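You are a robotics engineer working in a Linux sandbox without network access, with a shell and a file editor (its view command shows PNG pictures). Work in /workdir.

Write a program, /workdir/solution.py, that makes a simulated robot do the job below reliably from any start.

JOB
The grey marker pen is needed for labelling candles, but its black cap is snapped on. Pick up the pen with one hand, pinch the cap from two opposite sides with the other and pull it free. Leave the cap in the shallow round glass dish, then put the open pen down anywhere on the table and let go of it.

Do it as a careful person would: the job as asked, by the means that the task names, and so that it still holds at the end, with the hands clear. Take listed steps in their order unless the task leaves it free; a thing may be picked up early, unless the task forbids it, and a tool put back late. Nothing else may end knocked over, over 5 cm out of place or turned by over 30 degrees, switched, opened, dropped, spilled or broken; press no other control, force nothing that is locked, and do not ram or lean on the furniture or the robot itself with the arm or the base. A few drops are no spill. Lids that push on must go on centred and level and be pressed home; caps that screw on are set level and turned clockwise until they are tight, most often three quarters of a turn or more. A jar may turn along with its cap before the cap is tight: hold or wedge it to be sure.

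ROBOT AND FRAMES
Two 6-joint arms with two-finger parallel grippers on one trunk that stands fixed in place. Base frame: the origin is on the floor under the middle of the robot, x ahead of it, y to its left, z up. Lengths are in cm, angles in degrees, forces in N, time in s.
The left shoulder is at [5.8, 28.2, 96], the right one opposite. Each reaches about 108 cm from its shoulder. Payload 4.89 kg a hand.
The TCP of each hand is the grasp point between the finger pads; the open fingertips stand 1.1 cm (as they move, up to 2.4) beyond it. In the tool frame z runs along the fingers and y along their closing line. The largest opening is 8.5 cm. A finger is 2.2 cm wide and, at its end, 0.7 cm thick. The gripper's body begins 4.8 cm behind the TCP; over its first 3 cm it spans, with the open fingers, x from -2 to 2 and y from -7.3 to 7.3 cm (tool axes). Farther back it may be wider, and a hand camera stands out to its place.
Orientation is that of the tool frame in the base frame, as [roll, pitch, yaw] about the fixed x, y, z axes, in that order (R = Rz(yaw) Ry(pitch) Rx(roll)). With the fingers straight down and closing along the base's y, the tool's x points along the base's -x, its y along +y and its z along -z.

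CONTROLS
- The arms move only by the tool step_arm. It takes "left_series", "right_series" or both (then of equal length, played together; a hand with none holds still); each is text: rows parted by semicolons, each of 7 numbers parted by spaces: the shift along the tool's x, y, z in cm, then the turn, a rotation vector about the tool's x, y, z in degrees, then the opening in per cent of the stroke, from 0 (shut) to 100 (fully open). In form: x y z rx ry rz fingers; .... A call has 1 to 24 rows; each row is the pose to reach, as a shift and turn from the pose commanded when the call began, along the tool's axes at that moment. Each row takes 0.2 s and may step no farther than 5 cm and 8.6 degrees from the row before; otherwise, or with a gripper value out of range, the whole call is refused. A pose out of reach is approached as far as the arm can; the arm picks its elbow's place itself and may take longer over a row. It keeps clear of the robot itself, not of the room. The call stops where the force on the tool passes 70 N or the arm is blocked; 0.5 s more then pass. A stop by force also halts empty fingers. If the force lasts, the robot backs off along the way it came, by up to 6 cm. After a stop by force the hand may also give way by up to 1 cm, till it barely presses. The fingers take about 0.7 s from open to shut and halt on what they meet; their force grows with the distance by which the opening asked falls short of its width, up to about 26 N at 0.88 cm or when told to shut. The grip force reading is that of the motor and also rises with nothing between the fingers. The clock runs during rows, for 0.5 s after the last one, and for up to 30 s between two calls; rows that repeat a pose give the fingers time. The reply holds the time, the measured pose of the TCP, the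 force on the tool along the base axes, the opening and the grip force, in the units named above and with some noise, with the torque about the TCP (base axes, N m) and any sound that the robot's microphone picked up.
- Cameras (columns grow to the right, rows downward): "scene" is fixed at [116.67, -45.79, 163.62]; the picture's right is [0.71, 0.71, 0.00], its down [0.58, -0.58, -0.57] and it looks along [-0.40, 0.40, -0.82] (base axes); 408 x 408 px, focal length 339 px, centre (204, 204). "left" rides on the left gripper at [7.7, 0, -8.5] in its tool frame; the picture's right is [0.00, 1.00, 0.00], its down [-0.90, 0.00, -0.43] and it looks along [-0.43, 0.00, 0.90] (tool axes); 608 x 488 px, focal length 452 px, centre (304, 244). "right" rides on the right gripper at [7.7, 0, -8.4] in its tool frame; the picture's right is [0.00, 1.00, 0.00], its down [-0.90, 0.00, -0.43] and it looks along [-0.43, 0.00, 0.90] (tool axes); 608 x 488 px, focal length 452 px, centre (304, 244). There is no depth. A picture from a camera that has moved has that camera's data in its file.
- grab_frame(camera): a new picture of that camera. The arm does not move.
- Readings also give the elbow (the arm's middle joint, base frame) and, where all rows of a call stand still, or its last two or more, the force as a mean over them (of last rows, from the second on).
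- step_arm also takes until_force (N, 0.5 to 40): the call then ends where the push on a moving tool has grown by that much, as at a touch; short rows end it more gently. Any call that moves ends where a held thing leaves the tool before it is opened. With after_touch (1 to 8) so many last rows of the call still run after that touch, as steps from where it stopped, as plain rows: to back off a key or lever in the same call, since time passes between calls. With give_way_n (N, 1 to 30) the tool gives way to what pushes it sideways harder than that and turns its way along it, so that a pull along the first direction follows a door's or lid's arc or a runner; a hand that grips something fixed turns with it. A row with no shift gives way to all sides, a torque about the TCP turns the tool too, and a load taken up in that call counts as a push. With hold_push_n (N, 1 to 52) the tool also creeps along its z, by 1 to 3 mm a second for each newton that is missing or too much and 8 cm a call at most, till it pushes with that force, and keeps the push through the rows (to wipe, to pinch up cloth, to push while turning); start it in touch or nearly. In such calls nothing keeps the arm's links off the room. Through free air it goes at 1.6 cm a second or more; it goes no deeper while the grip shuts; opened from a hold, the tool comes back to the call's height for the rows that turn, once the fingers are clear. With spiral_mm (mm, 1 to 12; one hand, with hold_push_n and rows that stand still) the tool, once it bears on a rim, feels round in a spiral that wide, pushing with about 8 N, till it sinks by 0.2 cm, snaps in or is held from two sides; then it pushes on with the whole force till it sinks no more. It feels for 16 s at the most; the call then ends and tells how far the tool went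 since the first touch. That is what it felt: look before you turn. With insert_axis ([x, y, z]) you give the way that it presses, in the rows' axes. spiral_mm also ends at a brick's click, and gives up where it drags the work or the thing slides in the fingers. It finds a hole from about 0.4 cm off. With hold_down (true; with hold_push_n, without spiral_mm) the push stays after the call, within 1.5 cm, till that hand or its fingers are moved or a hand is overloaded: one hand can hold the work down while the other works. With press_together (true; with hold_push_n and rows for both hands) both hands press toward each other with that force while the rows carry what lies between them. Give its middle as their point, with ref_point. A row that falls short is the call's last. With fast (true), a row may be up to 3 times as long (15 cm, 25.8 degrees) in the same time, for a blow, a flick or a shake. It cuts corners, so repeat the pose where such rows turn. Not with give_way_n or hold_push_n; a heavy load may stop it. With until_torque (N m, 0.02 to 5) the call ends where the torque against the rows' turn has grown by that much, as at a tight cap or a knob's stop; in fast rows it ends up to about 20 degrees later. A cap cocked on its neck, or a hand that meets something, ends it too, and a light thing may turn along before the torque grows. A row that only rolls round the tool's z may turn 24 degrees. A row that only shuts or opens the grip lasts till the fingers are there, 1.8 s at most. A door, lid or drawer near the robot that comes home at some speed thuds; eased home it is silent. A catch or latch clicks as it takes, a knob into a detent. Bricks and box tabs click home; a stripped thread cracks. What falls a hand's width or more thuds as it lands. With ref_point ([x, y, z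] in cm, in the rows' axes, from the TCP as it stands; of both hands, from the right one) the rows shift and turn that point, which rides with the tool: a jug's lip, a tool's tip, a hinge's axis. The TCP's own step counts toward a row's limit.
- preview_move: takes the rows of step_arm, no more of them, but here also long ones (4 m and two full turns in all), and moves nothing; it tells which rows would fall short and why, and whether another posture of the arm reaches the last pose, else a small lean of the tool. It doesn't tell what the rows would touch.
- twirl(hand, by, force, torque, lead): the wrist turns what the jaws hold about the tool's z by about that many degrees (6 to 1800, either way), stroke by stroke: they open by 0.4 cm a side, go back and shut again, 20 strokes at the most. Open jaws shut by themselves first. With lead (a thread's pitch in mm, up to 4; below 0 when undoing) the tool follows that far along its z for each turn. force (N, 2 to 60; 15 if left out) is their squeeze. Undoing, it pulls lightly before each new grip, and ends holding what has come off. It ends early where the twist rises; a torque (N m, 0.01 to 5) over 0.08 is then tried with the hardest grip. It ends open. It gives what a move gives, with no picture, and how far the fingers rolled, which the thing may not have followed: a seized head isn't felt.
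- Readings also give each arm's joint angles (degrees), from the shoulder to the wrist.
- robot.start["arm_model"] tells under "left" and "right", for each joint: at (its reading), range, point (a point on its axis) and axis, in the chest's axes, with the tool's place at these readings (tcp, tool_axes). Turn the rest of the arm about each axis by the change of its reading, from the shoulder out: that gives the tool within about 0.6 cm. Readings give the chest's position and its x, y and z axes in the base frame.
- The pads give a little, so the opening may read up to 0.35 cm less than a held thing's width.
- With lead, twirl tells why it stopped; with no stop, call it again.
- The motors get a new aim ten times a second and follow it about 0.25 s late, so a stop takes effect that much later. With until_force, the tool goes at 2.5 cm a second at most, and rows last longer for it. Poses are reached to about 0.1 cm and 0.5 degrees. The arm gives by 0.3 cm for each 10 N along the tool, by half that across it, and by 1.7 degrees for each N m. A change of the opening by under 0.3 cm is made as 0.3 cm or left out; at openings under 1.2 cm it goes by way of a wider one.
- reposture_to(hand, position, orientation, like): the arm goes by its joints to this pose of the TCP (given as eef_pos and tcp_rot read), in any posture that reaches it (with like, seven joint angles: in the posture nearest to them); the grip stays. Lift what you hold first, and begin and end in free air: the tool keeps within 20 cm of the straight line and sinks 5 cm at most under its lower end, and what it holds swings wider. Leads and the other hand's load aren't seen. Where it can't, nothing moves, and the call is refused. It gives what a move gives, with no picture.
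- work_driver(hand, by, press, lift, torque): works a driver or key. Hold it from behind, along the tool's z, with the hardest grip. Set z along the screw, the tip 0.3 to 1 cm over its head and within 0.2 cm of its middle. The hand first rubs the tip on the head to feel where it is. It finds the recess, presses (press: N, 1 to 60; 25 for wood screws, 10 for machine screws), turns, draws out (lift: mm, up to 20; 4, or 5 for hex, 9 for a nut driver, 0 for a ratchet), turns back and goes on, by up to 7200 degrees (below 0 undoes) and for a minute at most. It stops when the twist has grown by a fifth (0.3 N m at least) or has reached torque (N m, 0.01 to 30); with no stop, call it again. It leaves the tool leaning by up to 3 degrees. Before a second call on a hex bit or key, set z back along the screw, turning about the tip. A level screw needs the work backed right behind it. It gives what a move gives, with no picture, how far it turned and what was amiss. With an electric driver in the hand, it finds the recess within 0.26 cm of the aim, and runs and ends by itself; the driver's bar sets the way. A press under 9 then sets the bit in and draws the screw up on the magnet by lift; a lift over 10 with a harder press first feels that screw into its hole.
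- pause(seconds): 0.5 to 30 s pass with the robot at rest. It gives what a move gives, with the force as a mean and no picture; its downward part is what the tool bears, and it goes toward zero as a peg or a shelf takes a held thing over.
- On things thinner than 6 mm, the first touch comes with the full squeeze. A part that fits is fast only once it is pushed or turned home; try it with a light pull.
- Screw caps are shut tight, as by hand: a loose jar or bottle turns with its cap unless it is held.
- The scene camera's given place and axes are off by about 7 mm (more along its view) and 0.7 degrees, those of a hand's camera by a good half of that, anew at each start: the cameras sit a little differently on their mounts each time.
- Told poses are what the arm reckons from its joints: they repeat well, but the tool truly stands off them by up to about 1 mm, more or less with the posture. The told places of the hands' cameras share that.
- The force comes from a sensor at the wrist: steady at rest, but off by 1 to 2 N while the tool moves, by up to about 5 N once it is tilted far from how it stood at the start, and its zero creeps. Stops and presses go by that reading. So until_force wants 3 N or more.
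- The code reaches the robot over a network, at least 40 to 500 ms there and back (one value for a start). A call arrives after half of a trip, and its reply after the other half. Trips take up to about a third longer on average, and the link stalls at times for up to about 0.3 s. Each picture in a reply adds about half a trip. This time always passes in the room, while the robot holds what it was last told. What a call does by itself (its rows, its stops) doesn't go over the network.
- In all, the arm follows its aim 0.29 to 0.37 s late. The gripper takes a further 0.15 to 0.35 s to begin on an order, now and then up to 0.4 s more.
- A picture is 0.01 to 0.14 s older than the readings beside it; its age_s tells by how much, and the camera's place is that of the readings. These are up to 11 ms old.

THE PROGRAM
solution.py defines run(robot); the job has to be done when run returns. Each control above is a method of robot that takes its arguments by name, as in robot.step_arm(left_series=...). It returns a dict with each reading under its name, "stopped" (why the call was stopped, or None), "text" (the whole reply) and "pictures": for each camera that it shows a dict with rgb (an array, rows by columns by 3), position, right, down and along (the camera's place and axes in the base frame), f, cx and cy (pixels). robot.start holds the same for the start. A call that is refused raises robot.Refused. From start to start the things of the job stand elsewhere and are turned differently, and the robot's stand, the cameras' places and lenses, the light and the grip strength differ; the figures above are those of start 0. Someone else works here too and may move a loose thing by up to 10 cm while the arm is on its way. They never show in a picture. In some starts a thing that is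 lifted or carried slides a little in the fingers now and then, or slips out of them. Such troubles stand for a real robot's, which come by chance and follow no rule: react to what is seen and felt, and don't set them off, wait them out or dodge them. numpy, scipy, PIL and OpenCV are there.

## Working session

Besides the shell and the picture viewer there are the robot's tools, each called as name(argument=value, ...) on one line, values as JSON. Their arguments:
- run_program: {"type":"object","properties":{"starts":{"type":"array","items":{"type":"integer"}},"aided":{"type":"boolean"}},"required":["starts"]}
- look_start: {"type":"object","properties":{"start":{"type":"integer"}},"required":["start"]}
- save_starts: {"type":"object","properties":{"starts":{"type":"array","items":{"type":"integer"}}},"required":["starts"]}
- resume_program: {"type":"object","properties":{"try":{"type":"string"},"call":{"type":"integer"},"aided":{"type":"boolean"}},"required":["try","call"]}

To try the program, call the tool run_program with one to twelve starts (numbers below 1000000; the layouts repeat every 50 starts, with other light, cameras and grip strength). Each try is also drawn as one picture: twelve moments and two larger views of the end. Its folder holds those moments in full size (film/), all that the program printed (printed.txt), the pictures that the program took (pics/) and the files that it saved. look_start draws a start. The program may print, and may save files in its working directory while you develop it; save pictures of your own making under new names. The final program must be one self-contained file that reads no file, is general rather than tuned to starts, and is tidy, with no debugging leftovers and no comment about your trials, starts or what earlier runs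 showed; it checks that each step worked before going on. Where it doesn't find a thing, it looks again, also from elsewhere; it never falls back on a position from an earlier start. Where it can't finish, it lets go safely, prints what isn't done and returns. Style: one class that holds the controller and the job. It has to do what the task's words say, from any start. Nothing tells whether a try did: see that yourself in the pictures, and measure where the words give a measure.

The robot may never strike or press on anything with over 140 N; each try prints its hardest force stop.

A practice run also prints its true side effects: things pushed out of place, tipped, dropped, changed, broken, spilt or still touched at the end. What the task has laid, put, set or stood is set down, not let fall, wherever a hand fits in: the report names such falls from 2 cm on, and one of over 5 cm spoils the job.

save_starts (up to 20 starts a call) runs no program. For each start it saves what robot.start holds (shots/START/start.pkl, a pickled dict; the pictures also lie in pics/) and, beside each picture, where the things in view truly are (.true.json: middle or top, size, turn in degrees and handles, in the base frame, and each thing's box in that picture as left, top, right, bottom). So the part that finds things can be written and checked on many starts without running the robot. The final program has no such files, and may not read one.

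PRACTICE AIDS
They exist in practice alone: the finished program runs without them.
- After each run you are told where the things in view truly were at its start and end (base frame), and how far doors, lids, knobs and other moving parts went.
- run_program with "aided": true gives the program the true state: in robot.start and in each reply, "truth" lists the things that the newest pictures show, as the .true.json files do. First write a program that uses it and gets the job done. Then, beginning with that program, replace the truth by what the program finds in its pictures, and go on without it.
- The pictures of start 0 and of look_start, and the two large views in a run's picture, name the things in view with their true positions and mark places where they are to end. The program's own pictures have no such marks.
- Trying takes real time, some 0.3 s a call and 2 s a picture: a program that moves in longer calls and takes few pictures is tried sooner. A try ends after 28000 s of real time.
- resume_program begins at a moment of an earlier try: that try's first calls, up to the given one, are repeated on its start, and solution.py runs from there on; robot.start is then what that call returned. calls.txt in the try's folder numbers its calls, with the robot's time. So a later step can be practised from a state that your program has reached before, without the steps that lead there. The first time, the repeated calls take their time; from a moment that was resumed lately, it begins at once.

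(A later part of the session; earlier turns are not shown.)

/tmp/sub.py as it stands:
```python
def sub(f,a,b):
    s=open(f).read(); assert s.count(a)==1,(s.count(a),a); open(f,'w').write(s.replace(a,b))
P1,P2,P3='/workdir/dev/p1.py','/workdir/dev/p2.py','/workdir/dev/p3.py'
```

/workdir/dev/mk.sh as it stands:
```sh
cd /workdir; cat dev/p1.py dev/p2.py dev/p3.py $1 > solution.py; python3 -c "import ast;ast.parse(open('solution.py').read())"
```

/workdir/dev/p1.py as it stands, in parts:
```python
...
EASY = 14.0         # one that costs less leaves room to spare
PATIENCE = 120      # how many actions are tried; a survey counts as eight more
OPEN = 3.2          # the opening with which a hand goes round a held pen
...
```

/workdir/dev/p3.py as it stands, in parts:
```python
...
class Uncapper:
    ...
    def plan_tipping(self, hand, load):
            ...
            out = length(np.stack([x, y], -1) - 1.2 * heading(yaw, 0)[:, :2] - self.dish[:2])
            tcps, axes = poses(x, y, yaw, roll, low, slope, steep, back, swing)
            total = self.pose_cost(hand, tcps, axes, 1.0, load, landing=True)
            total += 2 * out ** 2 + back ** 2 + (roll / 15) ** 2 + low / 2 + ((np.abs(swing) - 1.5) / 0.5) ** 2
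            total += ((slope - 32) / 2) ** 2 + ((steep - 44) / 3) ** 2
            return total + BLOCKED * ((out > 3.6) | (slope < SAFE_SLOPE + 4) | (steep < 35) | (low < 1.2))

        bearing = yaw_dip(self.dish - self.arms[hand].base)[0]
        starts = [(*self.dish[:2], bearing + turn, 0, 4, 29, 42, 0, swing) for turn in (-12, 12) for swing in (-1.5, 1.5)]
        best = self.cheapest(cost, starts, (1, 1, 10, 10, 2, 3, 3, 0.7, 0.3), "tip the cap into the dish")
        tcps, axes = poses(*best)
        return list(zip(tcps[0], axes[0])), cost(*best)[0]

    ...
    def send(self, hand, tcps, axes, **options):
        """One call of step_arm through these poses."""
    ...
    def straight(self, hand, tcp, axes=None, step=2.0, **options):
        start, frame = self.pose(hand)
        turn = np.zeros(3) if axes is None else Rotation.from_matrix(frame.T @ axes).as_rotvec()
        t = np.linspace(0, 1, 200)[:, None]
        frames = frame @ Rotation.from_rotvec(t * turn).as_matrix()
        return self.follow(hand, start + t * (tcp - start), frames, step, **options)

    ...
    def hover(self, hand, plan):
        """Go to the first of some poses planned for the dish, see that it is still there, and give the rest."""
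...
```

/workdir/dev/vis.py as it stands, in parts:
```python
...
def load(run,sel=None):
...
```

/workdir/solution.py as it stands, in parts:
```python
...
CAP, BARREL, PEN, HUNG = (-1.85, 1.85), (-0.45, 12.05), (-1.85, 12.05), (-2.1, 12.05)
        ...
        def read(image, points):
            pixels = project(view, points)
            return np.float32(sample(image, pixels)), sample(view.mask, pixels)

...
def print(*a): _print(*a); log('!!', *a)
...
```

```bash
cd /workdir; sed -n '481,$p' dev/p3.py
```

```text
                total += self.crowding(hand, q, OPEN, load, rival=(centres, radii + 7, None)) / 10
            return total + length(q - self.joints(hand)) / 50

        load, other = self.load[hand], self.arms[OTHER[hand]]
        self.swing(hand, self.cheapest(cost, [self.joints(hand)], [10] * 6, "make way")[:, 0] if load else REST)

    def fingers(self, hand, opening):
        self.opening[hand] = opening
        tcp, axes = self.pose(hand)
        self.send(hand, tcp[None], axes[None])

    def let_go(self, hand, away=None):
        """Open a little, so that what was held settles between the fingers, then wider, and leave."""
        self.load[hand] = None
        for opening in self.width(hand) + np.array([0.7, 1.6]):
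            self.fingers(hand, opening)
        self.shift(hand, STANDOFF * (-self.pose(hand)[1][:, 2] if away is None else away))

    # Looking -----------------------------------------------------------------------------------

    def sweep(self, hand):
        """Pictures of the table along both arcs, from other places at each survey."""
        views, phase = [], (0, 0.4, -0.4)[self.surveys % 3]
        self.fingers(hand, STROKE)
        for step, *postures in ARCS:
            for k in range(-5, 6):
                q = np.r_[(k + phase) * step, postures[k % 2]] * [1, 1, 1, 1, 1, self.arms[hand].side]
                if self.crowding(hand, q, STROKE, None) < 5:
                    self.swing(hand, q)
                    views.append(self.look(hand))
        self.swing(hand, REST)
        return views

    def survey(self, span=None):
        """Empty the hands and search the table for the dish and a part of the pen.

        Till something has been touched, it also calibrates the cameras and maps the table.
        """
        self.unload()
        views = [view for hand in OTHER for view in self.sweep(hand)]
        self.surveys += 1
        if self.untouched:
            self.first_views, self.mounts = views, calibrate(views)
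            self.points = point_cloud(views)
            self.table = table_height(self.points)
        if not self.find_dish(views, (70, -60), (135, 50), 0.2) and not self.dish_stays(views):
            raise RuntimeError("the dish is not to be seen")
        if span:
            pen, score = find_part(views, (66, -55), (126, 50), self.table, span, self.novelty)
            if score < SURE:
                raise RuntimeError(NAMES[span] + " is not to be seen")
            self.lying[span] = pen
        if self.untouched:
            self.table = (self.table + self.dish[2] - DISH_HEIGHTS[1]) / 2
            self.draw_map(self.lying[PEN])
        self.choose_way()

    def find_dish(self, views, low, high, doubt=0):
        """Note the dish's place if it shows clearly within this rectangle; gives whether it does."""
        z = self.table + DISH_HEIGHTS[1] if doubt else self.dish[2]
        dish, score = find_rim(views, low, high, z, doubt)
        found = score > (0.32 if len(views) > 8 else 0.42)
        if found:
            self.dish = dish
        return found

    def dish_stays(self, views):
        """Whether the dish is at its last place; a faint match is enough for that."""
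        if self.dish is None:
            return False
        dish, score = climb(lambda centres: rim_scores(views, centres), self.dish, (0.4, 0.4, 0), 6, 150)
        return score > 0.19 and length(dish - self.dish) < 0.8

    def look_at(self, hand, pen, span, inward, distance):
        if not self.load[hand]:
            self.fingers(hand, OPEN)
        views = []
        for tcp, axes in self.plan_look(hand, pen, span, inward, distance):
            self.travel(hand, tcp, axes)
            views.append(self.look(hand, self.load[hand]))
        return views

    def inspect_lying(self, hand, span, inward):
        """Measure a lying part from near by; gives whether it is there. If not, search from farther off."""
        expected = self.lying[span]
        views = self.look_at(hand, expected, span, inward, NEAR)
        pen, score = fit_pen(views, expected, span, 0.7, UP, self.table)
        surprise = departure(pen, expected, span)
        if score + self.novelty(pen[None], span)[0] > (LIKELY if surprise < 0.6 else SURE) and surprise < 3:
            self.lying[span] = toward_mouth(views, pen) if span == CAP else pen
            return True
        views += self.look_at(hand, expected, span, inward, FAR)
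        middle = stretch(expected, span).mean(0)[:2]
        self.lying[span], score = find_part(views, middle - 22, middle + 22, self.table, span, self.novelty)
        if score < SURE:
            del self.lying[span]
        return False

    def inspect_held(self, giver, inward):
        """Measure how the pen sits in one hand, with the other hand's camera."""
        load, expected = self.load[giver], self.held_pose(giver)
        pads, across = self.pads(giver), self.pose(giver)[1][:, 1]
        views = self.look_at(OTHER[giver], expected, load.span, inward, NEAR)
        guesses = (expected, best_swing(views, expected, load.span, pads, across))
        fits = [fit_pen(views, guess, load.span, 0.6, across) for guess in guesses]
        fits = [(pen, score * self.between_pads(giver, pen)) for pen, score in fits]
        pen, score = max(fits, key=lambda fit: fit[1] - 0.06 * np.tanh(departure(fit[0], expected, load.span)))
        surprise = departure(pen, expected, load.span)
        if score > 0.4:
            self.hold(giver, pen, load.span, load.grip._replace(spot=dot(pads - pen[:3], heading(*pen[3:]))))
        if score < (LIKELY if surprise < 0.6 else 0.55) or surprise > 4:
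            raise RuntimeError("the pen does not sit in the %s hand as it did" % giver)
        return pen

    def inspect_dish(self, hand):
        """Measure the dish's place, following it if it has been moved; gives the last views."""
        for distance in (NEAR, FAR, NEAR):
            place, bearing = self.dish, yaw_dip(self.dish - self.arms[hand].base)[0]
            views = self.look_at(hand, np.r_[place, bearing, 0], (-4, 4), 1, distance)
            if self.dish_stays(views):
                return views
            self.find_dish(views, place[:2] - 17, place[:2] + 17)
        self.survey()
        raise RuntimeError("the dish has been moved")

    def hover(self, hand, plan):
        """Go to the first of some poses planned for the dish, see that it is still there, and give the rest."""
        poses, _ = plan(hand, self.load[hand])
        self.travel(hand, *poses[0])
        if not self.dish_stays([self.look(hand)]):
            self.inspect_dish(hand)
            poses, _ = plan(hand, self.load[hand])
            self.travel(hand, *poses[0])
        return poses[1:]

    def sight_seat(self, hand):
        """Where the hand must go to seat its cap, as its camera shows cap and pen; it cannot tell their heights."""
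        view, (tcp, axes) = self.look(hand), self.pose(hand)
        for each, load in self.load.items():
            pen = self.held_pose(each)
            shift, score = best_shift(view, pen, load.span, axes[:, 1], (1.5, 0.5), 0.03, doubt=0.07)
            if score > 0.4 and self.between_pads(each, pen + np.r_[shift, 0, 0]):
                load.at += shift @ self.pose(each)[1]
        return tcp + self.held_pose(OTHER[hand])[:3] - self.held_pose(hand)[:3]

    # Handling ----------------------------------------------------------------------------------

    def pinch(self, hand, tcp, axes, grip):
        """Close in on a grip from the standoff, or down to the table, and shut the fingers."""
        opening, self.untouched = self.opening[hand], False
        self.straight(hand, tcp - 2.2 * axes[:, 2], axes)
        if self.straight(hand, tcp, axes, 0.3, until_force=5):
            self.shift(hand, 0.08 * UP)
        if length(self.pose(hand)[0] - tcp) < 0.85:
            self.fingers(hand, 0)
            if -0.35 < self.width(hand) - girth(grip) < 0.6:
                return
        self.fingers(hand, opening)
        self.straight(hand, tcp - STANDOFF * axes[:, 2], axes)
        raise RuntimeError("the %s hand has missed its grip" % hand)

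    def pick(self, hand, span, wish):
        pen, other = self.lying[span], OTHER[hand]
        self.misses[hand, wish] += 1
        grip, tcp, axes, _ = self.plan_grip(hand, pen, wish, self.shape(other, self.load[other]), True)
        self.fingers(hand, girth(grip) + PLAY)
        self.travel(hand, tcp - STANDOFF * axes[:, 2], axes)
        if length(best_shift(self.look(hand), pen, span, heading(pen[3] + 90, 0), (3.5, 3.5), 0.08)[0]) > 0.9:
            raise RuntimeError(NAMES[span] + " has been moved")
        self.pinch(hand, tcp, axes, grip)
        self.hold(hand, self.lying.pop(span), span, grip)
        self.misses.clear()
        self.shift(hand, 5 * unit(UP - axes[:, 2]), 1.0)

    def choose_grip(self, span):
        """The best hand, grip and pose for a lying part; what has failed before comes last."""
        shifts = {(hand, grip): 15 for hand in OTHER for grip in (CAP_SHIFTS if span == CAP else PEN_SHIFTS)}
        least, best = np.inf, None
        for (hand, wish), drawback in (self.grips(span) | shifts).items():
            drawback += 6 * self.misses[hand, wish] + 8 * bool(self.load[hand])
            with contextlib.suppress(RuntimeError):
                if drawback < least:
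                    _, tcp, axes, cost = self.plan_grip(hand, self.lying[span], wish, self.resting(OTHER[hand]), True)
                    if cost + drawback < least:
                        least, best = cost + drawback, (hand, wish, (tcp, axes))
        return best

    def fetch(self, span):
        """Pick a part up, or else find it, or else shift it to where a grip that suits the job can get it."""
        choice = span in self.lying and self.choose_grip(span)
        if choice:
            hand, wish, goal = choice
            if self.load[hand]:
                self.lay(hand)
            self.make_way(OTHER[hand], goal)
            if self.inspect_lying(hand, span, wish.inward):
                self.pick(hand, span, wish)
                if (hand, wish) not in self.grips(span):
                    self.lay(hand)
        elif span in self.lying:
            self.misses[span] += 1
            hand = self.helper if self.load[self.bringer] else self.bringer
            if self.misses[span] > 1 or self.inspect_lying(hand, span, 1):
                del self.lying[span]
                raise RuntimeError(NAMES[span] + " is out of reach")
        else:
            self.survey(span)

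    def present(self, giver, wish):
        """Hold the pen out for the other hand's grip."""
        goal = self.plan_handover(giver, wish)
        self.make_way(OTHER[giver], goal)
        self.travel(giver, *goal)

    def join(self, giver, wish):
        """Grip the pen with the other hand too."""
        taker = OTHER[giver]
        self.present(giver, wish)
        pen = self.inspect_held(giver, wish.inward)
        _, tcp, axes, _ = self.plan_grip(taker, pen, wish, self.shape(giver), False)
        self.travel(taker, tcp - STANDOFF * axes[:, 2], axes)
        self.pinch(taker, tcp, axes, wish)
        self.hold(taker, pen, self.load[giver].span, wish)

    def pass_on(self, giver, wish):
        self.join(giver, wish)
        self.let_go(giver)
        self.swing(giver, REST)

    def set_down(self, hand, tcp, axes):
        """Lower the load from the standoff above this pose till it touches, as far as the arm has room, and let go."""
        lower = tcp - UP * np.arange(0, 2.6, 0.25)[:, None]
        costs = self.crowding(hand, inverse(self.arms[hand], lower, axes)[0], 1.0, None, landing=True)
        self.straight(hand, tcp + UP, axes, 1.5)
        if self.straight(hand, lower[np.argmax(np.r_[costs[2:], BLOCKED] >= BLOCKED)], axes, 0.25, until_force=3):
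            self.shift(hand, 0.1 * UP)
        self.note_lying(hand, self.load[hand].span)
        self.let_go(hand, UP)

    def lay(self, hand):
        """Lay the load on bare table; gives the hand that did it. Held from behind, a pen would not lie flat."""
        if self.holds(hand, END_GRIP) and self.misses[END_GRIP] < 3:
            self.misses[END_GRIP] += 1
            self.pass_on(hand, MIDDLE_GRIP)
            hand = OTHER[hand]
        self.make_way(OTHER[hand])
        tcp, axes = self.plan_laying(hand)
        self.travel(hand, tcp + STANDOFF * UP, axes)
        self.set_down(hand, tcp, axes)
        return hand

    def feel_for_neck(self, hand, axis):
        """With the cap's rim against the pen, feel round till it sinks over the neck, and note where that is."""
        (tcp, axes), holder = self.pose(hand), OTHER[hand]
        self.send(hand, np.array([tcp, tcp]), np.array([axes, axes]),
                  hold_push_n=4, spiral_mm=5, insert_axis=(axis @ axes).tolist())
        way = self.pose(hand)[0] - tcp
        if dot(way, axis) > 0.4:
            self.load[holder].at += (way - dot(way, axis) * axis) @ self.pose(holder)[1]

    def thread(self, hand, axis):
        """Try to slide the cap over the pen's neck, up to its seat; gives whether it got there.

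        A dry run comes first: it must meet nothing, and push neither part back in the fingers.
        """
        self.straight(hand, self.sight_seat(hand) - 3 * axis, None, 0.8)
        seat = self.sight_seat(hand)
        self.straight(hand, seat - 2.8 * axis, None, 0.8)
        if self.straight(hand, seat - 0.15 * axis, None, 0.15, until_force=4):
            self.feel_for_neck(hand, axis)
            return False
        self.straight(hand, seat - 3 * axis, None, 0.5)
        if length(self.sight_seat(hand) - seat) > 0.25:
            return False
        touched = self.straight(hand, seat + 0.9 * axis, None, 0.15, until_force=4)
        return touched and abs(dot(self.pose(hand)[0] - seat, axis)) < 0.5

    def line_up(self, hand):
        """Bring the cap in front of the nib, unless it is there; gives the pen's axis."""
        holder, grip = OTHER[hand], self.load[hand].grip
        pen = self.held_pose(holder)
        if departure(self.held_pose(hand), np.r_[pen[:3] - PULL * heading(*pen[3:]), pen[3:]], CAP) > 1:
            self.present(holder, grip)
            pen = self.held_pose(holder)
            _, tcp, axes, _ = self.plan_grip(hand, pen, grip, self.shape(holder), False)
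            self.travel(hand, tcp - PULL * heading(*pen[3:]), axes)
        return heading(*pen[3:])

    def hang_cap(self, hand):
        """Slide the cap back over the nib and leave it there unsnapped."""
        holder, axis = OTHER[hand], self.line_up(hand)
        for _ in range(4):
            if self.thread(hand, axis):
                break
            self.shift(hand, -3 * axis, 0.5)
        else:
            self.shift(hand, -4 * axis)
            self.lay(hand)
            raise RuntimeError("the cap does not go over the nib")
        self.shift(hand, -0.6 * axis, 0.3)
        self.shift(hand, 0.4 * axis, 0.3)
        self.load[holder].span = HUNG
        self.let_go(hand)
        if self.shows_nib(hand, holder):
            self.lose_hung_cap(holder)
        self.swing(hand, REST)

    def shows_nib(self, hand, capped):
        """Whether this hand's camera shows an open pen in the other, rather than the load of the `capped` hand."""
        view, scores = self.look(hand), []
        for holder, span in ((OTHER[hand], BARREL), (capped, self.load[capped].span)):
            pen = self.held_pose(holder)[None]
            scores.append(pen_scores([view], pen[:, :3], heading(*pen[:, 3:].T), span, 0.25)[0])
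        return scores[0] > scores[1]

    def pull_cap(self):
        """With both hands on the pen, pull the cap straight off."""
        puller = self.bringer if self.near else self.helper
        self.shift(puller, -PULL * heading(*self.held_pose(puller)[3:]), 0.4)
        if self.holder(PEN) and not self.shows_nib(puller, puller):
            self.let_go(OTHER[puller])
            raise RuntimeError("the cap has not come off")
        self.note_parting()

    def place_cap(self, hand):
        """Set the cap down in the dish; gives whether it is then seen there."""
        self.set_down(hand, *self.hover(hand, self.plan_placing)[0])
        return self.cap_arrived(hand, self.inspect_dish(hand))

    def tip_cap(self, hand):
        """Carry the cap to the dish on the nib and jog it off; gives whether it is then seen there."""
        (above, tipped, swung, *steeper), views = self.hover(hand, self.plan_tipping), []
        self.straight(hand, *above, 0.8)
        self.load[hand].span = BARREL
        self.straight(hand, *tipped, 0.8)
        self.straight(hand, *swung, 0.4)
        for tcp, axes in steeper:
            self.straight(hand, tcp, axes, 0.8)
            back = heading(*self.held_pose(hand)[3:])
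            self.send(hand, tcp + np.outer([1.5, 1.5, 0, 0], back), np.array([axes] * 4))
        for way in (4 * back, 3 * back + 2 * UP):
            self.shift(hand, way)
            views.append(self.look(hand))
        return self.cap_arrived(hand, views)

    def in_dish(self, cap):
        return length(cap[:2] - self.dish[:2]) < DISH_RADII[1] - 0.7 and cap[2] < self.table + 3

    def shows_cap_in_dish(self, views):
        cap, score = find_part(views, self.dish[:2] - 6, self.dish[:2] + 6, self.floor(self.dish), CAP, self.novelty)
        return score > SURE and self.in_dish(cap) and self.dish_stays(views)

    def cap_arrived(self, hand, views):
        """Whether these views, or else new ones, show the cap in the dish."""
        self.lying.pop(CAP, None)
        return self.shows_cap_in_dish(views) or self.shows_cap_in_dish(self.inspect_dish(hand))

    # The job -----------------------------------------------------------------------------------

    def choose_way(self):
        """Choose the bringer, and whether its fingers reach the dish."""
        level = np.zeros(5)
        for self.near, span, grip, plan in ((True, CAP, CAP_GRIP, self.plan_placing),
                                            (False, HUNG, END_GRIP, self.plan_tipping)):
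            load = as_load(level, span, grip, *grip_pose(level, grip, 0))
            cost, self.bringer = min((self.dish_cost(plan, hand, load), hand) for hand in OTHER)
            self.helper = OTHER[self.bringer]
            if cost < EASY:
                return

    def grips(self, span):
        """The hands and grips with which the job can go on from a lying part, each with its drawback."""
        middle = MIDDLE_GRIP._replace(inward=-1)
        if span == PEN:
            holder, puller = (self.helper, self.bringer) if self.near else (self.bringer, self.helper)
            return {(holder, REAR_GRIP): 3, (holder, middle): 9 * self.untouched, (puller, TIP_GRIP): 12}
        if span != CAP:
            return {(self.helper, MIDDLE_GRIP): 0, (self.helper, middle): 0}
        if self.near:
            return {(self.bringer, CAP_GRIP): 0, (self.bringer, CAP_GRIP._replace(spot=0.25, inward=-1)): 0}
        return {(self.helper, TIP_GRIP): 0, (self.helper, CAP_GRIP): 3}

    def uncap(self):
        """Take the next action toward pulling the cap off; gives whether it is off."""
        if self.holder(CAP, BARREL) or BARREL in self.lying:
            return True
        if not self.holder(PEN):
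            self.fetch(PEN)
        elif self.load[self.bringer]:
            self.pass_on(self.bringer, REAR_GRIP if self.near else TIP_GRIP)
        else:
            self.join(self.helper, CAP_GRIP if self.near else END_GRIP)
            self.pull_cap()
        return False

    def deliver_cap(self):
        """Take the next action toward leaving the cap in the dish; gives whether it is there."""
        hung = self.holder(HUNG) or HUNG in self.lying
        if not (hung or self.holder(CAP) or CAP in self.lying):
            self.survey(CAP)
            return self.in_dish(self.lying[CAP])
        if self.near and not hung:
            if self.holder(CAP):
                return self.place_cap(self.holder(CAP))
            self.fetch(CAP)
        elif self.holds(self.bringer, END_GRIP):
            if hung:
                return self.tip_cap(self.bringer)
            if self.holder(CAP):
                self.hang_cap(self.helper)
            else:
                self.present(self.bringer, TIP_GRIP)
                self.inspect_held(self.bringer, TIP_GRIP.inward)
                self.fetch(CAP)
        elif self.holds(self.helper, MIDDLE_GRIP) and not self.load[self.bringer]:
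            self.pass_on(self.helper, END_GRIP)
        else:
            self.unload()
            self.fetch(HUNG if hung else BARREL)
        return False

    def put_pen_down(self):
        """Take the next action toward laying the open pen down; gives whether it is seen to lie on the table."""
        if not self.holder(BARREL):
            self.fetch(BARREL)
            return False
        hand = self.lay(self.holder(BARREL))
        inward = np.sign(dot(heading(*self.lying[BARREL][3:]), self.pose(hand)[1][:, 0]))
        lies = self.inspect_lying(hand, BARREL, int(inward)) and self.lying[BARREL][2] < self.table + 1.5
        self.swing(hand, REST)
        return lies

    def regroup(self):
        """After a setback, leave the pen to one hand and get both hands into free air."""
        if all(load and load.span != CAP for load in self.load.values()):
            self.let_go(self.bringer)
        for hand, load in self.load.items():
            if self.crowding(hand, self.joints(hand), self.width(hand), load) >= BLOCKED:
                self.shift(hand, 2 * UP - 4 * self.pose(hand)[1][:, 2], 1.0)

    def unload(self):
        """Lay down what is held, the cap first, and withdraw both arms."""
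        while any(self.load.values()):
            self.lay(self.holder(CAP) or self.holder(PEN, HUNG, BARREL))
        for hand in OTHER:
            self.swing(hand, REST)

    def start_afresh(self):
        self.unload()
        if self.distances is not None:
            self.choose_way()

    def attempt(self, action):
        """Run an action and give its result; a setback is noted and printed."""
        try:
            return action()
        except (RuntimeError, self.robot.Refused) as setback:
            print("Setback: %s." % setback)
            self.setbacks.append(str(setback))
        with contextlib.suppress(RuntimeError, self.robot.Refused):
            self.regroup()
        return False

    def work(self):
        """Take the steps in turn, going on from how things are; after three like setbacks, with empty hands."""
        actions = 0
        while self.steps and actions + 8 * self.surveys < PATIENCE:
            actions += 1
            if self.attempt(self.steps[0][1]):
                self.steps.pop(0)
            elif len(self.setbacks) >= 3 and len(set(self.setbacks[-3:])) == 1:
                self.setbacks.clear()
                self.attempt(self.start_afresh)
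        if self.steps:
            for _ in range(5):
                self.attempt(self.unload)
            print("Not done: " + "; ".join(lack for lack, _ in self.steps) + ".")


def run(robot):
    Uncapper(robot).work()
```

```bash
cd /workdir; cat /tmp/sub.py; cat dev/x2.py; cat dev/dbg.py; cat dev/sum.sh
```

```text
def sub(f,a,b):
    s=open(f).read(); assert s.count(a)==1,(s.count(a),a); open(f,'w').write(s.replace(a,b))
P1,P2,P3='/workdir/dev/p1.py','/workdir/dev/p2.py','/workdir/dev/p3.py'
RESUME[:]=['064_start156',153]
def tr(s,tag):
    r=s.robot.grab_frame(camera=H); T={t['name']:t for t in r['truth']}; c=T.get('marker cap'); p=s.held_pose(H); ax=heading(*p[3:])
    log('!!',tag,c and (c['centre'],c['yaw'],c['tilt']),'seat',p,'slid',c and round(dot(p[:3]-c['centre'],ax),2),'out',c and length(np.array(c['centre'])[:2]-s.dish[:2]).round(1))
H='right'
def act(s):
    (above, tipped, swung, *steeper) = s.hover(H,s.plan_tipping)
    s.straight(H,*above,.8); tr(s,'above')
    s.load[H].span=BARREL
    s.send(H,tipped[0][None],tipped[1][None],fast=True); tr(s,'tipped')
    s.straight(H,*swung,.4); tr(s,'swung')
    for tcp,axes in steeper:
        s.straight(H,tcp,axes,.8); tr(s,'steeper')
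        back = heading(*s.held_pose(H)[3:])
        s.send(H, tcp + np.outer([1.5, 1.5, 0, 0], back), np.array([axes] * 4)); tr(s,'jog')
ACT[0]=act


import pickle, time, traceback, json, glob
np.set_printoptions(precision=2, suppress=True, linewidth=170)
LOG = open('log.txt', 'w', buffering=1); FITS = []; _print = print
def log(*a): _print(*a, file=LOG)
def print(*a): _print(*a); log('!!', *a)
class Spy:
    def __init__(s, robot): s.r = robot; s.start = robot.start; s.Refused = robot.Refused; s.T = {}; s.n = 0; s.t = 0; s.seen = {}
    def grab_frame(s, **k):
        r = s.r.grab_frame(**k); s.n += 1
        for t in r.get('truth', []):
            if not t['name'].startswith(('marker','dried')):
                c = np.array(t['centre']); L = s.T.setdefault('all ' + t['name'], []); d = min([length(c - o) for o in L] + [99])
                if d > .6:
                    L.append(c)
                    if d < 12: log('!! moved', s.n, t['name'], c, '%.1f' % d)
            if t['name'] not in ('marker pen', 'marker cap', 'glass dish'): continue
            c = np.array(t['centre']); old = s.T.get(t['name'])
            if old is None or length(old - c) > .25:
                log('      truth', s.n, t['name'], c, t.get('yaw'), t.get('tilt')); s.T[t['name']] = c
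            s.seen[t['name']] = (s.n, c, t.get('yaw'), t.get('tilt'))
        return r
    def __getattr__(s, name):
        def call(**k):
            r = getattr(s.r, name)(**k); s.n += 1; s.t = r['time_s']; h = 'left' if 'left_series' in k else 'right'
            extra = [l[:110] for l in r['text'].split('\n') if not l.startswith(('left_', 'right_', 'chest', 'time_s', 'stopped')) and 'joints allow' not in l]
            if r['stopped'] or extra: log('    >>', s.n, h, str(r['stopped'])[:70], extra, r[h + '_eef_pos'], 'F', r[h + '_contact_force'], 'w', r['left_gripper_width'], r['right_gripper_width'])
            return r
        return call
STOP = [None]; RESUME = []; STATES = {}; ACT = [None]
def save(s):
    d = {k: v for k, v in s.__dict__.items() if k not in ('robot', 'reading', 'steps', 'points', 'distances', 'bare', 'inland', 'load', 'misses', 'first_views')}
    d['load'] = {h: l and dict(l.__dict__, grip=tuple(l.grip)) for h, l in s.load.items()}; d['left_steps'] = len(s.steps)
    STATES[s.robot.n] = pickle.dumps(d); pickle.dump(STATES, open('states.pkl', 'wb'))
def restore(u, run, n, maprun=None):
    d = pickle.loads(pickle.load(open('/workdir/runs/%s/states.pkl' % run, 'rb'))[n]); u.steps = u.steps[-d.pop('left_steps'):]
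    d['load'] = {h: l and SimpleNamespace(**dict(l, grip=Grip(*l['grip']))) for h, l in d['load'].items()}; u.__dict__.update(d)
    m = pickle.load(open('/workdir/runs/%s/map1.pkl' % (maprun or run), 'rb')); u.points = m[0].astype(float); u.draw_map(m[1] if len(m) > 1 else np.zeros(5)); u.robot.n = n; u.untouched = False
    if len(m) > 2:
        for num, hand, mount, q in m[2]:
            f = [p for p in sorted(glob.glob('/workdir/runs/%s/pics/*.png' % (maprun or run)), key=lambda p: int(p.split('/')[-1].split('_')[0])) if '/000_' not in p][num - 1][:-4]; j = json.load(open(f + '.json')); j['rgb'] = cv2.imread(f + '.png')[..., ::-1].copy()
            v = make_view(hand, j, u.mounts[hand], [robot_shape(u.arms[h], *q[h], None) for h in OTHER]); v.n = num; v.q = q; v.mount = mount; u.first_views.append(v)
def trace(name):
    f = getattr(Uncapper, name)
    def g(s, *a, **k):
        log('[%d t=%.0f] %s' % (s.robot.n, s.robot.t, name), *[NAMES.get(x, x) if not isinstance(x, Grip) else x.spot for x in a if isinstance(x, (str, int, tuple))]); save(s)
        if name == STOP[0]: raise SystemExit
        r = f(s, *a, **k); save(s)
        if name == 'survey':
            log('  table %.2f' % s.table, 'dish', s.dish); s.untouched and pickle.dump((s.points.astype(np.float32), s.lying[PEN], [(v.pic, v.hand, v.mount, v.q) for v in s.first_views]), open('map1.pkl', 'wb'))
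        if name in ('pinch',): log('  w', s.width('left'), s.width('right'), 'F', s.reading['left_contact_force'], s.reading['right_contact_force'])
        return r
    setattr(Uncapper, name, g)
for n in 'survey pick join pinch set_down place_cap hang_cap thread tip_cap lay unload inspect_dish inspect_lying'.split():
    if hasattr(Uncapper, n): trace(n)
_ch = Uncapper.cheapest
def cheapest(cost, starts, spread, what, rounds=22, count=240):
    c = max([climb(lambda t: -cost(*t.T), s, spread, rounds, count) for s in starts], key=lambda p: p[1])[0][:, None]; v = cost(*c)[0]; most = BLOCKED
    if len(c) < 12 and not what.startswith('look') or v > 12: log('  plan', what, c[:, 0] if len(c) < 12 else '', 'cost %.1f' % v)
    if v >= most: raise RuntimeError("there is no room or reach to " + what)
    return c
Uncapper.cheapest = staticmethod(cheapest)
_look = Uncapper.look
def look(s, hand, load=None):
    v = _look(s, hand, load); PICS[0] += 1; v.pic = PICS[0]; v.n = s.robot.n; v.mount = s.mounts[hand].copy(); v.q = {h: (s.joints(h), s.width(h)) for h in OTHER}; return v
Uncapper.look = look
DEPTH = [0]; PICS = [0]
def errors(pen, span):
    T = SPY[0].seen; out = ''
    if pen is None: return out
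    ax = heading(*pen[3:])
    for name, at in (('marker pen', 5.8), ('marker cap', span[0] - CAP[0])):
        if name in T and T[name][0] > SPY[0].n - 4 and span != (CAP if name == 'marker pen' else BARREL):
            e = pen[:3] + at * ax - T[name][1]
            out += ' | %s al %.2f ac %.2f' % (name[7:], e @ ax, length(e - ax * (e @ ax)))
            if name == 'marker pen' or span == CAP: out += ' yaw %.0f dip %.0f' % ((pen[3] - T[name][2] + 90 + 180) % 360 - 180, pen[4] - 90 + T[name][3])
    return out
def shown(f):
    def g(*a, **k):
        DEPTH[0] += 1
        try: r = f(*a, **k)
        finally: DEPTH[0] -= 1
        if not DEPTH[0]:
            span = a[2] if f.__name__ == "fit_pen" else a[4]
            log('  ', f.__name__, r[0], '%.2f' % r[1], errors(r[0], span) if f.__name__ != 'find_rim' else '')
            FITS.append((f.__name__, [(v.n, v.hand, v.mount if hasattr(v, 'mount') else None, v.q) for v in a[0]], a[1:5], r, dict(SPY[0].seen)))
            pickle.dump(FITS, open('fits.pkl', 'wb'))
        return r
    return g
find_rim, find_part, fit_pen = shown(find_rim), shown(find_part), shown(fit_pen)
SPY = []
_run = run
def run(robot):
    spy = Spy(robot); SPY.append(spy); t0 = time.process_time()
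    try:
        if RESUME:
            spy.start = dict(pickle.load(open('/workdir/shots/%d/start.pkl' % (int(RESUME[0].split('start')[1]) % 50), 'rb')), **robot.start)
            u = Uncapper(spy); restore(u, *RESUME); (ACT[0] or Uncapper.work)(u)
        else: _run(spy)
    except SystemExit: pass
    except Exception: (log(traceback.format_exc()), _print('CRASH'))
    spy.grab_frame(camera='scene'); print('end calls %d t %.0f cpu %.0f' % (spy.n, spy.t, time.process_time() - t0))
_sight = Uncapper.sight_seat
def sight_seat(s, hand):
    old = s.pose(hand)[0] + s.held_pose(OTHER[hand])[:3] - s.held_pose(hand)[:3]; r = _sight(s, hand); log('   sight', r, 'moved', (r - old) @ turned('ZY', *s.held_pose(hand)[3:])); return r
Uncapper.sight_seat = sight_seat
_bs = best_shift
def best_shift(view, pen, span, across, reach, step, **k):
    r = _bs(view, pen, span, across, reach, step, **k)
    log('   glance' if step > .05 else '      shift', r[0], '%.2f' % r[1])
    return r
_ds = Uncapper.dish_stays
def dish_stays(s, views):
    r = _ds(s, views); log('   stays', len(views), r, s.dish is not None and '%.2f' % climb(lambda c: rim_scores(views, c), s.dish, (0.4, 0.4, 0), 6, 150)[1]); return r
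Uncapper.dish_stays = dish_stays
_ih = Uncapper.inspect_held
def inspect_held(s, giver, inward):
    old = s.held_pose(giver)
    try: return _ih(s, giver, inward)
    finally:
        d = departure(old, s.held_pose(giver), s.load[giver].span) if s.load[giver] else 0
        if d > .7: log('!! slid %.1f' % d, (s.held_pose(giver) - old))
Uncapper.inspect_held = inspect_held
_sn = Uncapper.shows_nib
def shows_nib(s, hand, capped):
    global pen_scores
    f = pen_scores; got = []
    pen_scores = lambda *a, **k: (got.append(f(*a, **k)), got[-1])[1]
    try: r = _sn(s, hand, capped)
    finally: pen_scores = f
    log('   shows_nib', r, np.ravel(got)); return r
Uncapper.shows_nib = shows_nib
_fn = Uncapper.feel_for_neck
def feel_for_neck(s, hand, axis):
    p, a = s.pose(hand); _fn(s, hand, axis); log('   felt', (s.pose(hand)[0] - p) @ np.c_[axis, a[:, 1], np.cross(axis, a[:, 1])])
Uncapper.feel_for_neck = feel_for_neck
# one-screen summary of runs
for r in "$@"; do d=/workdir/runs/$r; echo "== $r"; grep -h "^!!\|left the tool\|leant\|Traceback\|Error\|heard: [a-z, ]*\(thud\|snap\)" $d/log.txt | sed 's/stopped in row \([0-9]*\) ([a-z ]*): /r\1 /; s/  */ /g' | cut -c1-150 | head -${N:-14}; grep -h "truth.*marker cap" $d/log.txt | tail -1 | sed 's/  */ /g'; done
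```

```bash
cd /workdir; cp dev/p3.py dev/p3_066.py; python3 - <<'E'
exec(open('/tmp/sub.py').read())
sub(P3,'''        """Carry the cap to the dish on the nib and jog it off; gives whether it is then seen there."""
        (above, tipped, swung, *steeper), views = self.hover(hand, self.plan_tipping), []
        self.straight(hand, *above, 0.8)
        self.load[hand].span = BARREL
        self.straight(hand, *tipped, 0.8)
''','''        """Carry the cap to the dish on the nib and jog it off; gives whether it is then seen there.

        The pen tips in one quick row, so that the nib is low before the cap begins to slide.
        """
        (above, tipped, swung, *steeper), views = self.hover(hand, self.plan_tipping), []
        self.straight(hand, *above, 0.8)
        self.load[hand].span = BARREL
        self.send(hand, tipped[0][None], tipped[1][None], fast=True)
''')
sub(P3,'''        starts = [(*self.dish[:2], bearing + turn, 0, 4, 29, 42, 0, swing) for turn in (-12, 12) for swing in (-1.5, 1.5)]
''','''        starts = [(*self.dish[:2], bearing + turn, 0, 4, 29, 42, 0, swing)
                  for turn in (-12, 12) for swing in (-1.5, 1.5)]
''')
E
sh dev/mk.sh; awk 'length>120{print FILENAME": "FNR": "length}' solution.py; python3 -m pyflakes solution.py 2>&1 | head; python3 -m pycodestyle --max-line-length=120 solution.py 2>&1 | head
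```

```text
python3.13: No module named pyflakes
python3.13: No module named pycodestyle
```

```bash
cd /workdir; sed -i 's/^PATIENCE = 120/PATIENCE = 45 /' dev/p1.py; sh dev/mk.sh dev/dbg.py; sed -i 's/^PATIENCE = 45 /PATIENCE = 120/' dev/p1.py; grep -n "^PATIENCE" solution.py dev/p1.py
```

```text
solution.py:61:PATIENCE = 45       # how many actions are tried; a survey counts as eight more
dev/p1.py:61:PATIENCE = 120      # how many actions are tried; a survey counts as eight more
```

run_program(starts=[200,202,203,206,208,237], aided=true)

```text
start 200: the program ran to its end; ended at 383 s after 196 calls; force stops 0; side effects: none; picture: runs/067_start200/film.png
truly, at the start (base frame, cm): marker pen middle [97.0, 7.2, 85.0], turned 0.0 degrees; glass dish middle [117.0, -17.2, 76.7], turned -83.0 degrees; round scale tare key middle [81.4, -22.7, 77.8], slid to -0.0 (shut 0.0, open 0.1); round scale power key middle [81.2, -31.2, 77.8], slid to -0.0 (shut 0.0, open 0.1); round scale middle [87.7, -27.1, 76.9], turned -92.0 degrees; bar spoon middle [92.1, -43.9, 88.8], turned -116.0 degrees; marker cap middle [96.9, 13.0, 85.0], turned 0.0 degrees; tall steel jug middle [90.7, -8.6, 82.1], turned -29.0 degrees; candle middle [97.0, 8.0, 80.3], turned -90.0 degrees; shallow plastic cup middle [81.8, -52.1, 77.1], turned -90.0 degrees; small steel jug middle [91.1, -49.2, 81.1], turned 67.0 degrees
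truly, at the end (base frame, cm): marker pen middle [88.3, 25.3, 76.5], turned -34.0 degrees; glass dish middle [117.0, -17.2, 76.7], turned -83.0 degrees; bar spoon middle [92.1, -43.9, 88.8], turned -116.0 degrees; shallow plastic cup middle [81.8, -52.1, 77.1], turned -90.0 degrees; small steel jug middle [91.1, -49.2, 81.1], turned 67.0 degrees; round scale power key middle [81.2, -31.2, 77.8], slid to -0.0 (shut 0.0, open 0.1)
truly, parts that move: round scale tare key slides from 0 (shut) to 1 (open) mm: -0 at the start, -0 to -0 on the way, -0 at the end; round scale power key slides from 0 (shut) to 1 (open) mm: -0 at the start, -0 to -0 on the way, -0 at the end; thermometer trigger slides from 0 (shut) to 5 (open) mm: -0 at the start, -0 to -0 on the way, -0 at the end
end calls 196 t 383 cpu 97

start 202: the program ran to its end; ended at 443 s after 202 calls; force stops 0; side effects: none; picture: runs/067_start202/film.png
truly, at the start (base frame, cm): marker pen middle [92.0, 2.2, 85.0], turned 0.0 degrees; glass dish middle [106.1, -3.2, 76.7], turned 0.0 degrees; round scale tare key middle [76.4, -27.7, 77.8], slid to -0.0 (shut 0.0, open 0.1); round scale power key middle [76.2, -36.2, 77.8], slid to -0.0 (shut 0.0, open 0.1); tall steel jug middle [85.7, -13.6, 82.1], turned -29.0 degrees; round scale middle [82.7, -32.1, 76.9], turned -92.0 degrees
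truly, at the end (base frame, cm): marker pen middle [77.9, 8.8, 76.5], turned -178.0 degrees; glass dish middle [106.1, -3.2, 76.7], turned 0.0 degrees; shallow plastic cup middle [76.8, -57.1, 77.1], turned -90.0 degrees; round scale power key middle [76.2, -36.2, 77.8], slid to -0.0 (shut 0.0, open 0.1); small steel jug middle [86.1, -54.2, 81.1], turned 67.0 degrees; round scale tare key middle [76.4, -27.7, 77.8], slid to -0.0 (shut 0.0, open 0.1); round scale middle [82.7, -32.1, 76.9], turned -92.0 degrees; wick holder middle [99.6, -53.8, 86.5], turned -128.0 degrees
truly, parts that move: round scale tare key slides from 0 (shut) to 1 (open) mm: -0 at the start, -0 to -0 on the way, -0 at the end; round scale power key slides from 0 (shut) to 1 (open) mm: -0 at the start, -0 to -0 on the way, -0 at the end; thermometer trigger slides from 0 (shut) to 5 (open) mm: -0 at the start, -0 to -0 on the way, -0 at the end
end calls 202 t 442 cpu 103

start 203: the program ran to its end; ended at 460 s after 196 calls; force stops 0; side effects: none; picture: runs/067_start203/film.png
truly, at the start (base frame, cm): marker pen middle [97.0, 2.2, 85.0], turned 0.0 degrees; glass dish middle [116.9, -21.1, 76.7], turned -165.0 degrees; round scale tare key middle [81.4, -27.7, 77.8], slid to -0.0 (shut 0.0, open 0.1); round scale power key middle [81.2, -36.2, 77.8], slid to -0.0 (shut 0.0, open 0.1); tall steel jug middle [90.7, -13.6, 82.1], turned -29.0 degrees; round scale middle [87.7, -32.1, 76.9], turned -92.0 degrees; marker cap middle [96.9, 8.0, 85.0], turned 0.0 degrees
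truly, at the end (base frame, cm): marker pen middle [87.7, 21.3, 76.5], turned -37.0 degrees; glass dish middle [116.9, -21.1, 76.7], turned -165.0 degrees; bar spoon middle [92.1, -48.9, 88.8], turned -116.0 degrees; shallow plastic cup middle [81.8, -57.1, 77.1], turned -90.0 degrees; round scale power key middle [81.2, -36.2, 77.8], slid to -0.0 (shut 0.0, open 0.1); small steel jug middle [91.1, -54.2, 81.1], turned 67.0 degrees
truly, parts that move: round scale tare key slides from 0 (shut) to 1 (open) mm: -0 at the start, -0 to -0 on the way, -0 at the end; round scale power key slides from 0 (shut) to 1 (open) mm: -0 at the start, -0 to -0 on the way, -0 at the end; thermometer trigger slides from 0 (shut) to 5 (open) mm: -0 at the start, -0 to -0 on the way, -0 at the end
end calls 196 t 459 cpu 98

start 206: the program ran to its end; ended at 420 s after 196 calls; force stops 0; side effects: none; picture: runs/067_start206/film.png
truly, at the start (base frame, cm): marker pen middle [102.0, 2.2, 85.0], turned 0.0 degrees; glass dish middle [120.5, -2.2, 76.7], turned 165.0 degrees; round scale tare key middle [86.4, -27.7, 77.8], slid to -0.0 (shut 0.0, open 0.1); round scale power key middle [86.2, -36.2, 77.8], slid to -0.0 (shut 0.0, open 0.1); marker cap middle [101.9, 8.0, 85.0], turned 0.0 degrees
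truly, at the end (base frame, cm): marker pen middle [92.1, 21.9, 76.5], turned 152.0 degrees; glass dish middle [120.5, -2.2, 76.7], turned 165.0 degrees; bar spoon middle [97.1, -48.9, 88.8], turned -116.0 degrees; round scale power key middle [86.2, -36.2, 77.8], slid to -0.0 (shut 0.0, open 0.1); shallow plastic cup middle [86.8, -57.1, 77.1], turned -90.0 degrees
truly, parts that move: round scale tare key slides from 0 (shut) to 1 (open) mm: -0 at the start, -0 to -0 on the way, -0 at the end; round scale power key slides from 0 (shut) to 1 (open) mm: -0 at the start, -0 to -0 on the way, -0 at the end; thermometer trigger slides from 0 (shut) to 5 (open) mm: -0 at the start, -0 to -0 on the way, -0 at the end
end calls 196 t 420 cpu 101

start 208: the program ran to its end; ended at 485 s after 196 calls; force stops 0; side effects: none; picture: runs/067_start208/film.png
truly, at the start (base frame, cm): marker pen middle [102.0, -2.8, 85.0], turned 0.0 degrees; glass dish middle [122.1, -25.0, 76.7], turned 1.0 degrees; round scale tare key middle [86.4, -32.7, 77.8], slid to -0.0 (shut 0.0, open 0.1); round scale power key middle [86.2, -41.2, 77.8], slid to -0.0 (shut 0.0, open 0.1); round scale middle [92.7, -37.1, 76.9], turned -92.0 degrees; tall steel jug middle [95.7, -18.6, 82.1], turned -29.0 degrees; bar spoon middle [97.1, -53.9, 88.8], turned -116.0 degrees; shallow plastic cup middle [86.8, -62.1, 77.1], turned -90.0 degrees; small steel jug middle [96.1, -59.2, 81.1], turned 67.0 degrees
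truly, at the end (base frame, cm): marker pen middle [90.5, 17.9, 76.5], turned -12.0 degrees; glass dish middle [122.1, -25.0, 76.7], turned 1.0 degrees; bar spoon middle [97.1, -53.9, 88.8], turned -116.0 degrees; round scale power key middle [86.2, -41.2, 77.8], slid to -0.0 (shut 0.0, open 0.1)
truly, parts that move: round scale tare key slides from 0 (shut) to 1 (open) mm: -0 at the start, -0 to -0 on the way, -0 at the end; round scale power key slides from 0 (shut) to 1 (open) mm: -0 at the start, -0 to -0 on the way, -0 at the end; thermometer trigger slides from 0 (shut) to 5 (open) mm: -0 at the start, -0 to -0 on the way, -0 at the end
end calls 196 t 484 cpu 100

start 237: the program ran to its end; ended at 292 s after 159 calls; force stops 0; side effects: none; picture: runs/067_start237/film.png
truly, at the start (base frame, cm): marker pen middle [102.0, 2.2, 85.0], turned 0.0 degrees; glass dish middle [115.0, -24.8, 76.7], turned -90.0 degrees
truly, at the end (base frame, cm): marker pen middle [90.4, 22.5, 76.5], turned -2.0 degrees; glass dish middle [114.2, -24.2, 76.7], turned -91.0 degrees; bar spoon middle [97.1, -48.8, 88.8], turned -116.0 degrees; shallow plastic cup middle [86.9, -57.1, 77.1], turned -90.0 degrees; round scale power key middle [86.2, -36.2, 77.8], slid to -0.0 (shut 0.0, open 0.1)
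truly, parts that move: round scale power key slides from 0 (shut) to 1 (open) mm: -0 at the start, -0 to -0 on the way, -0 at the end; round scale tare key slides from 0 (shut) to 1 (open) mm: -0 at the start, -0 to -0 on the way, -0 at the end; thermometer trigger slides from 0 (shut) to 5 (open) mm: -0 at the start, -0 to -0 on the way, -0 at the end
end calls 159 t 292 cpu 81
```

```bash
cd /workdir; sh dev/sum.sh $(cd runs; ls -d 067_*)
```

```text
== 067_start200
!! end calls 196 t 383 cpu 97
 truth 165 marker cap [116.2 -17.4 76.9] -41.0 90
== 067_start202
!! end calls 202 t 442 cpu 103
 truth 166 marker cap [106. -2.4 77. ] 70.0 90
== 067_start203
!! end calls 196 t 459 cpu 98
 truth 165 marker cap [116.1 -21.1 76.9] 75.0 90
== 067_start206
!! end calls 196 t 420 cpu 101
 truth 164 marker cap [118.9 -2.8 77. ] -43.0 90
== 067_start208
!! end calls 196 t 484 cpu 100
 truth 164 marker cap [121.2 -25.1 76.9] 70.0 90
== 067_start237
!! slid 1.4 [ 0.43 -0.17 -1.13 2.53 -6.31]
!! moved 135 glass dish [114.2 -24.2 76.7] 1.0
!! end calls 159 t 292 cpu 81
 truth 135 marker cap [113.6 -24.4 76.9] 127.0 90
```

View /workdir/runs/067_start206/film.png

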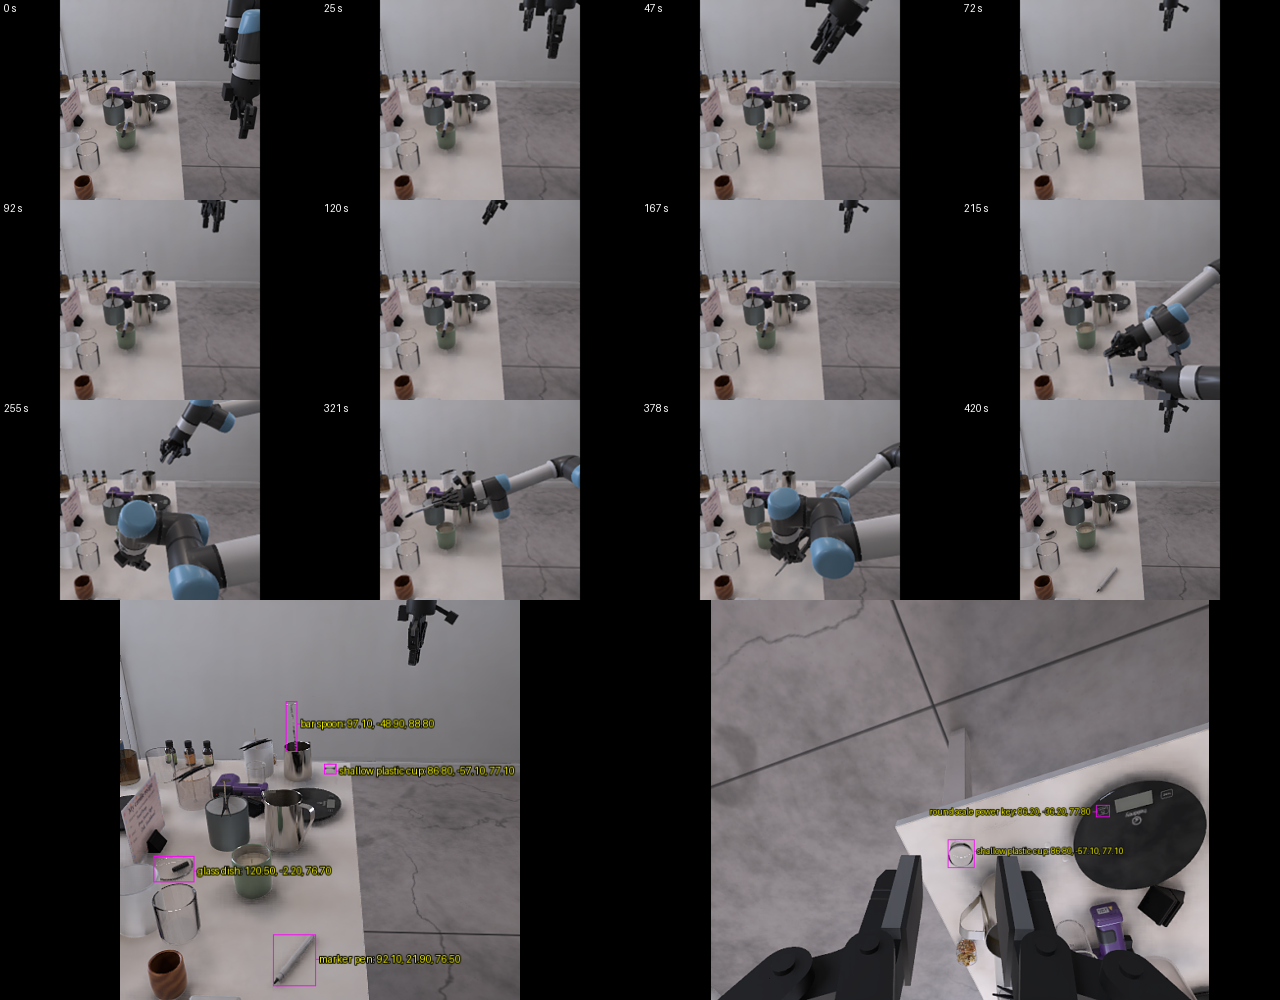

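```bash
cd /workdir; sh dev/mk.sh; grep -n "^PATIENCE" solution.py; wc solution.py; python3 - <<'E'
import ast,collections,re
src=open('/workdir/solution.py').read(); t=ast.parse(src)
names=collections.Counter(re.findall(r'[A-Za-z_]\w*',src))
for n in ast.walk(t):
    if isinstance(n,(ast.FunctionDef,ast.ClassDef)) and names[n.name]<2: print('unused def',n.name)
    if isinstance(n,ast.FunctionDef):
        st=collections.Counter(); ld=collections.Counter()
        for m in ast.walk(n):
            if isinstance(m,ast.Name): (st if isinstance(m.ctx,ast.Store) else ld)[m.id]+=1
            if isinstance(m,ast.arg): st[m.arg]+=1
        for k in st:
            if not ld[k] and k not in('_','self'): print('unused local',n.name,k)
for n in t.body:
    if isinstance(n,ast.Assign):
        for m in ast.walk(n.targets[0]):
            if isinstance(m,ast.Name) and names[m.id]<2: print('unused const',m.id)
    if isinstance(n,(ast.Import,ast.ImportFrom)):
        for a in n.names:
            if names[a.asname or a.name]<2: print('unused import',a.name)
attrs=collections.Counter(m.attr for m in ast.walk(t) if isinstance(m,ast.Attribute) and isinstance(m.ctx,ast.Load))
for m in ast.walk(t):
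    if isinstance(m,ast.Attribute) and isinstance(m.ctx,ast.Store) and not attrs[m.attr]: print('unused attr',m.attr)
print([l for l in src.split('\n') if re.search(r'truth|open\(|debug|trial run|start \d|layout',l)])
E
cp solution.py dev/final_067.py
```

```text
61:PATIENCE = 120      # how many actions are tried; a survey counts as eight more
 1616 10659 85273 solution.py
unused def __init__
[]
```

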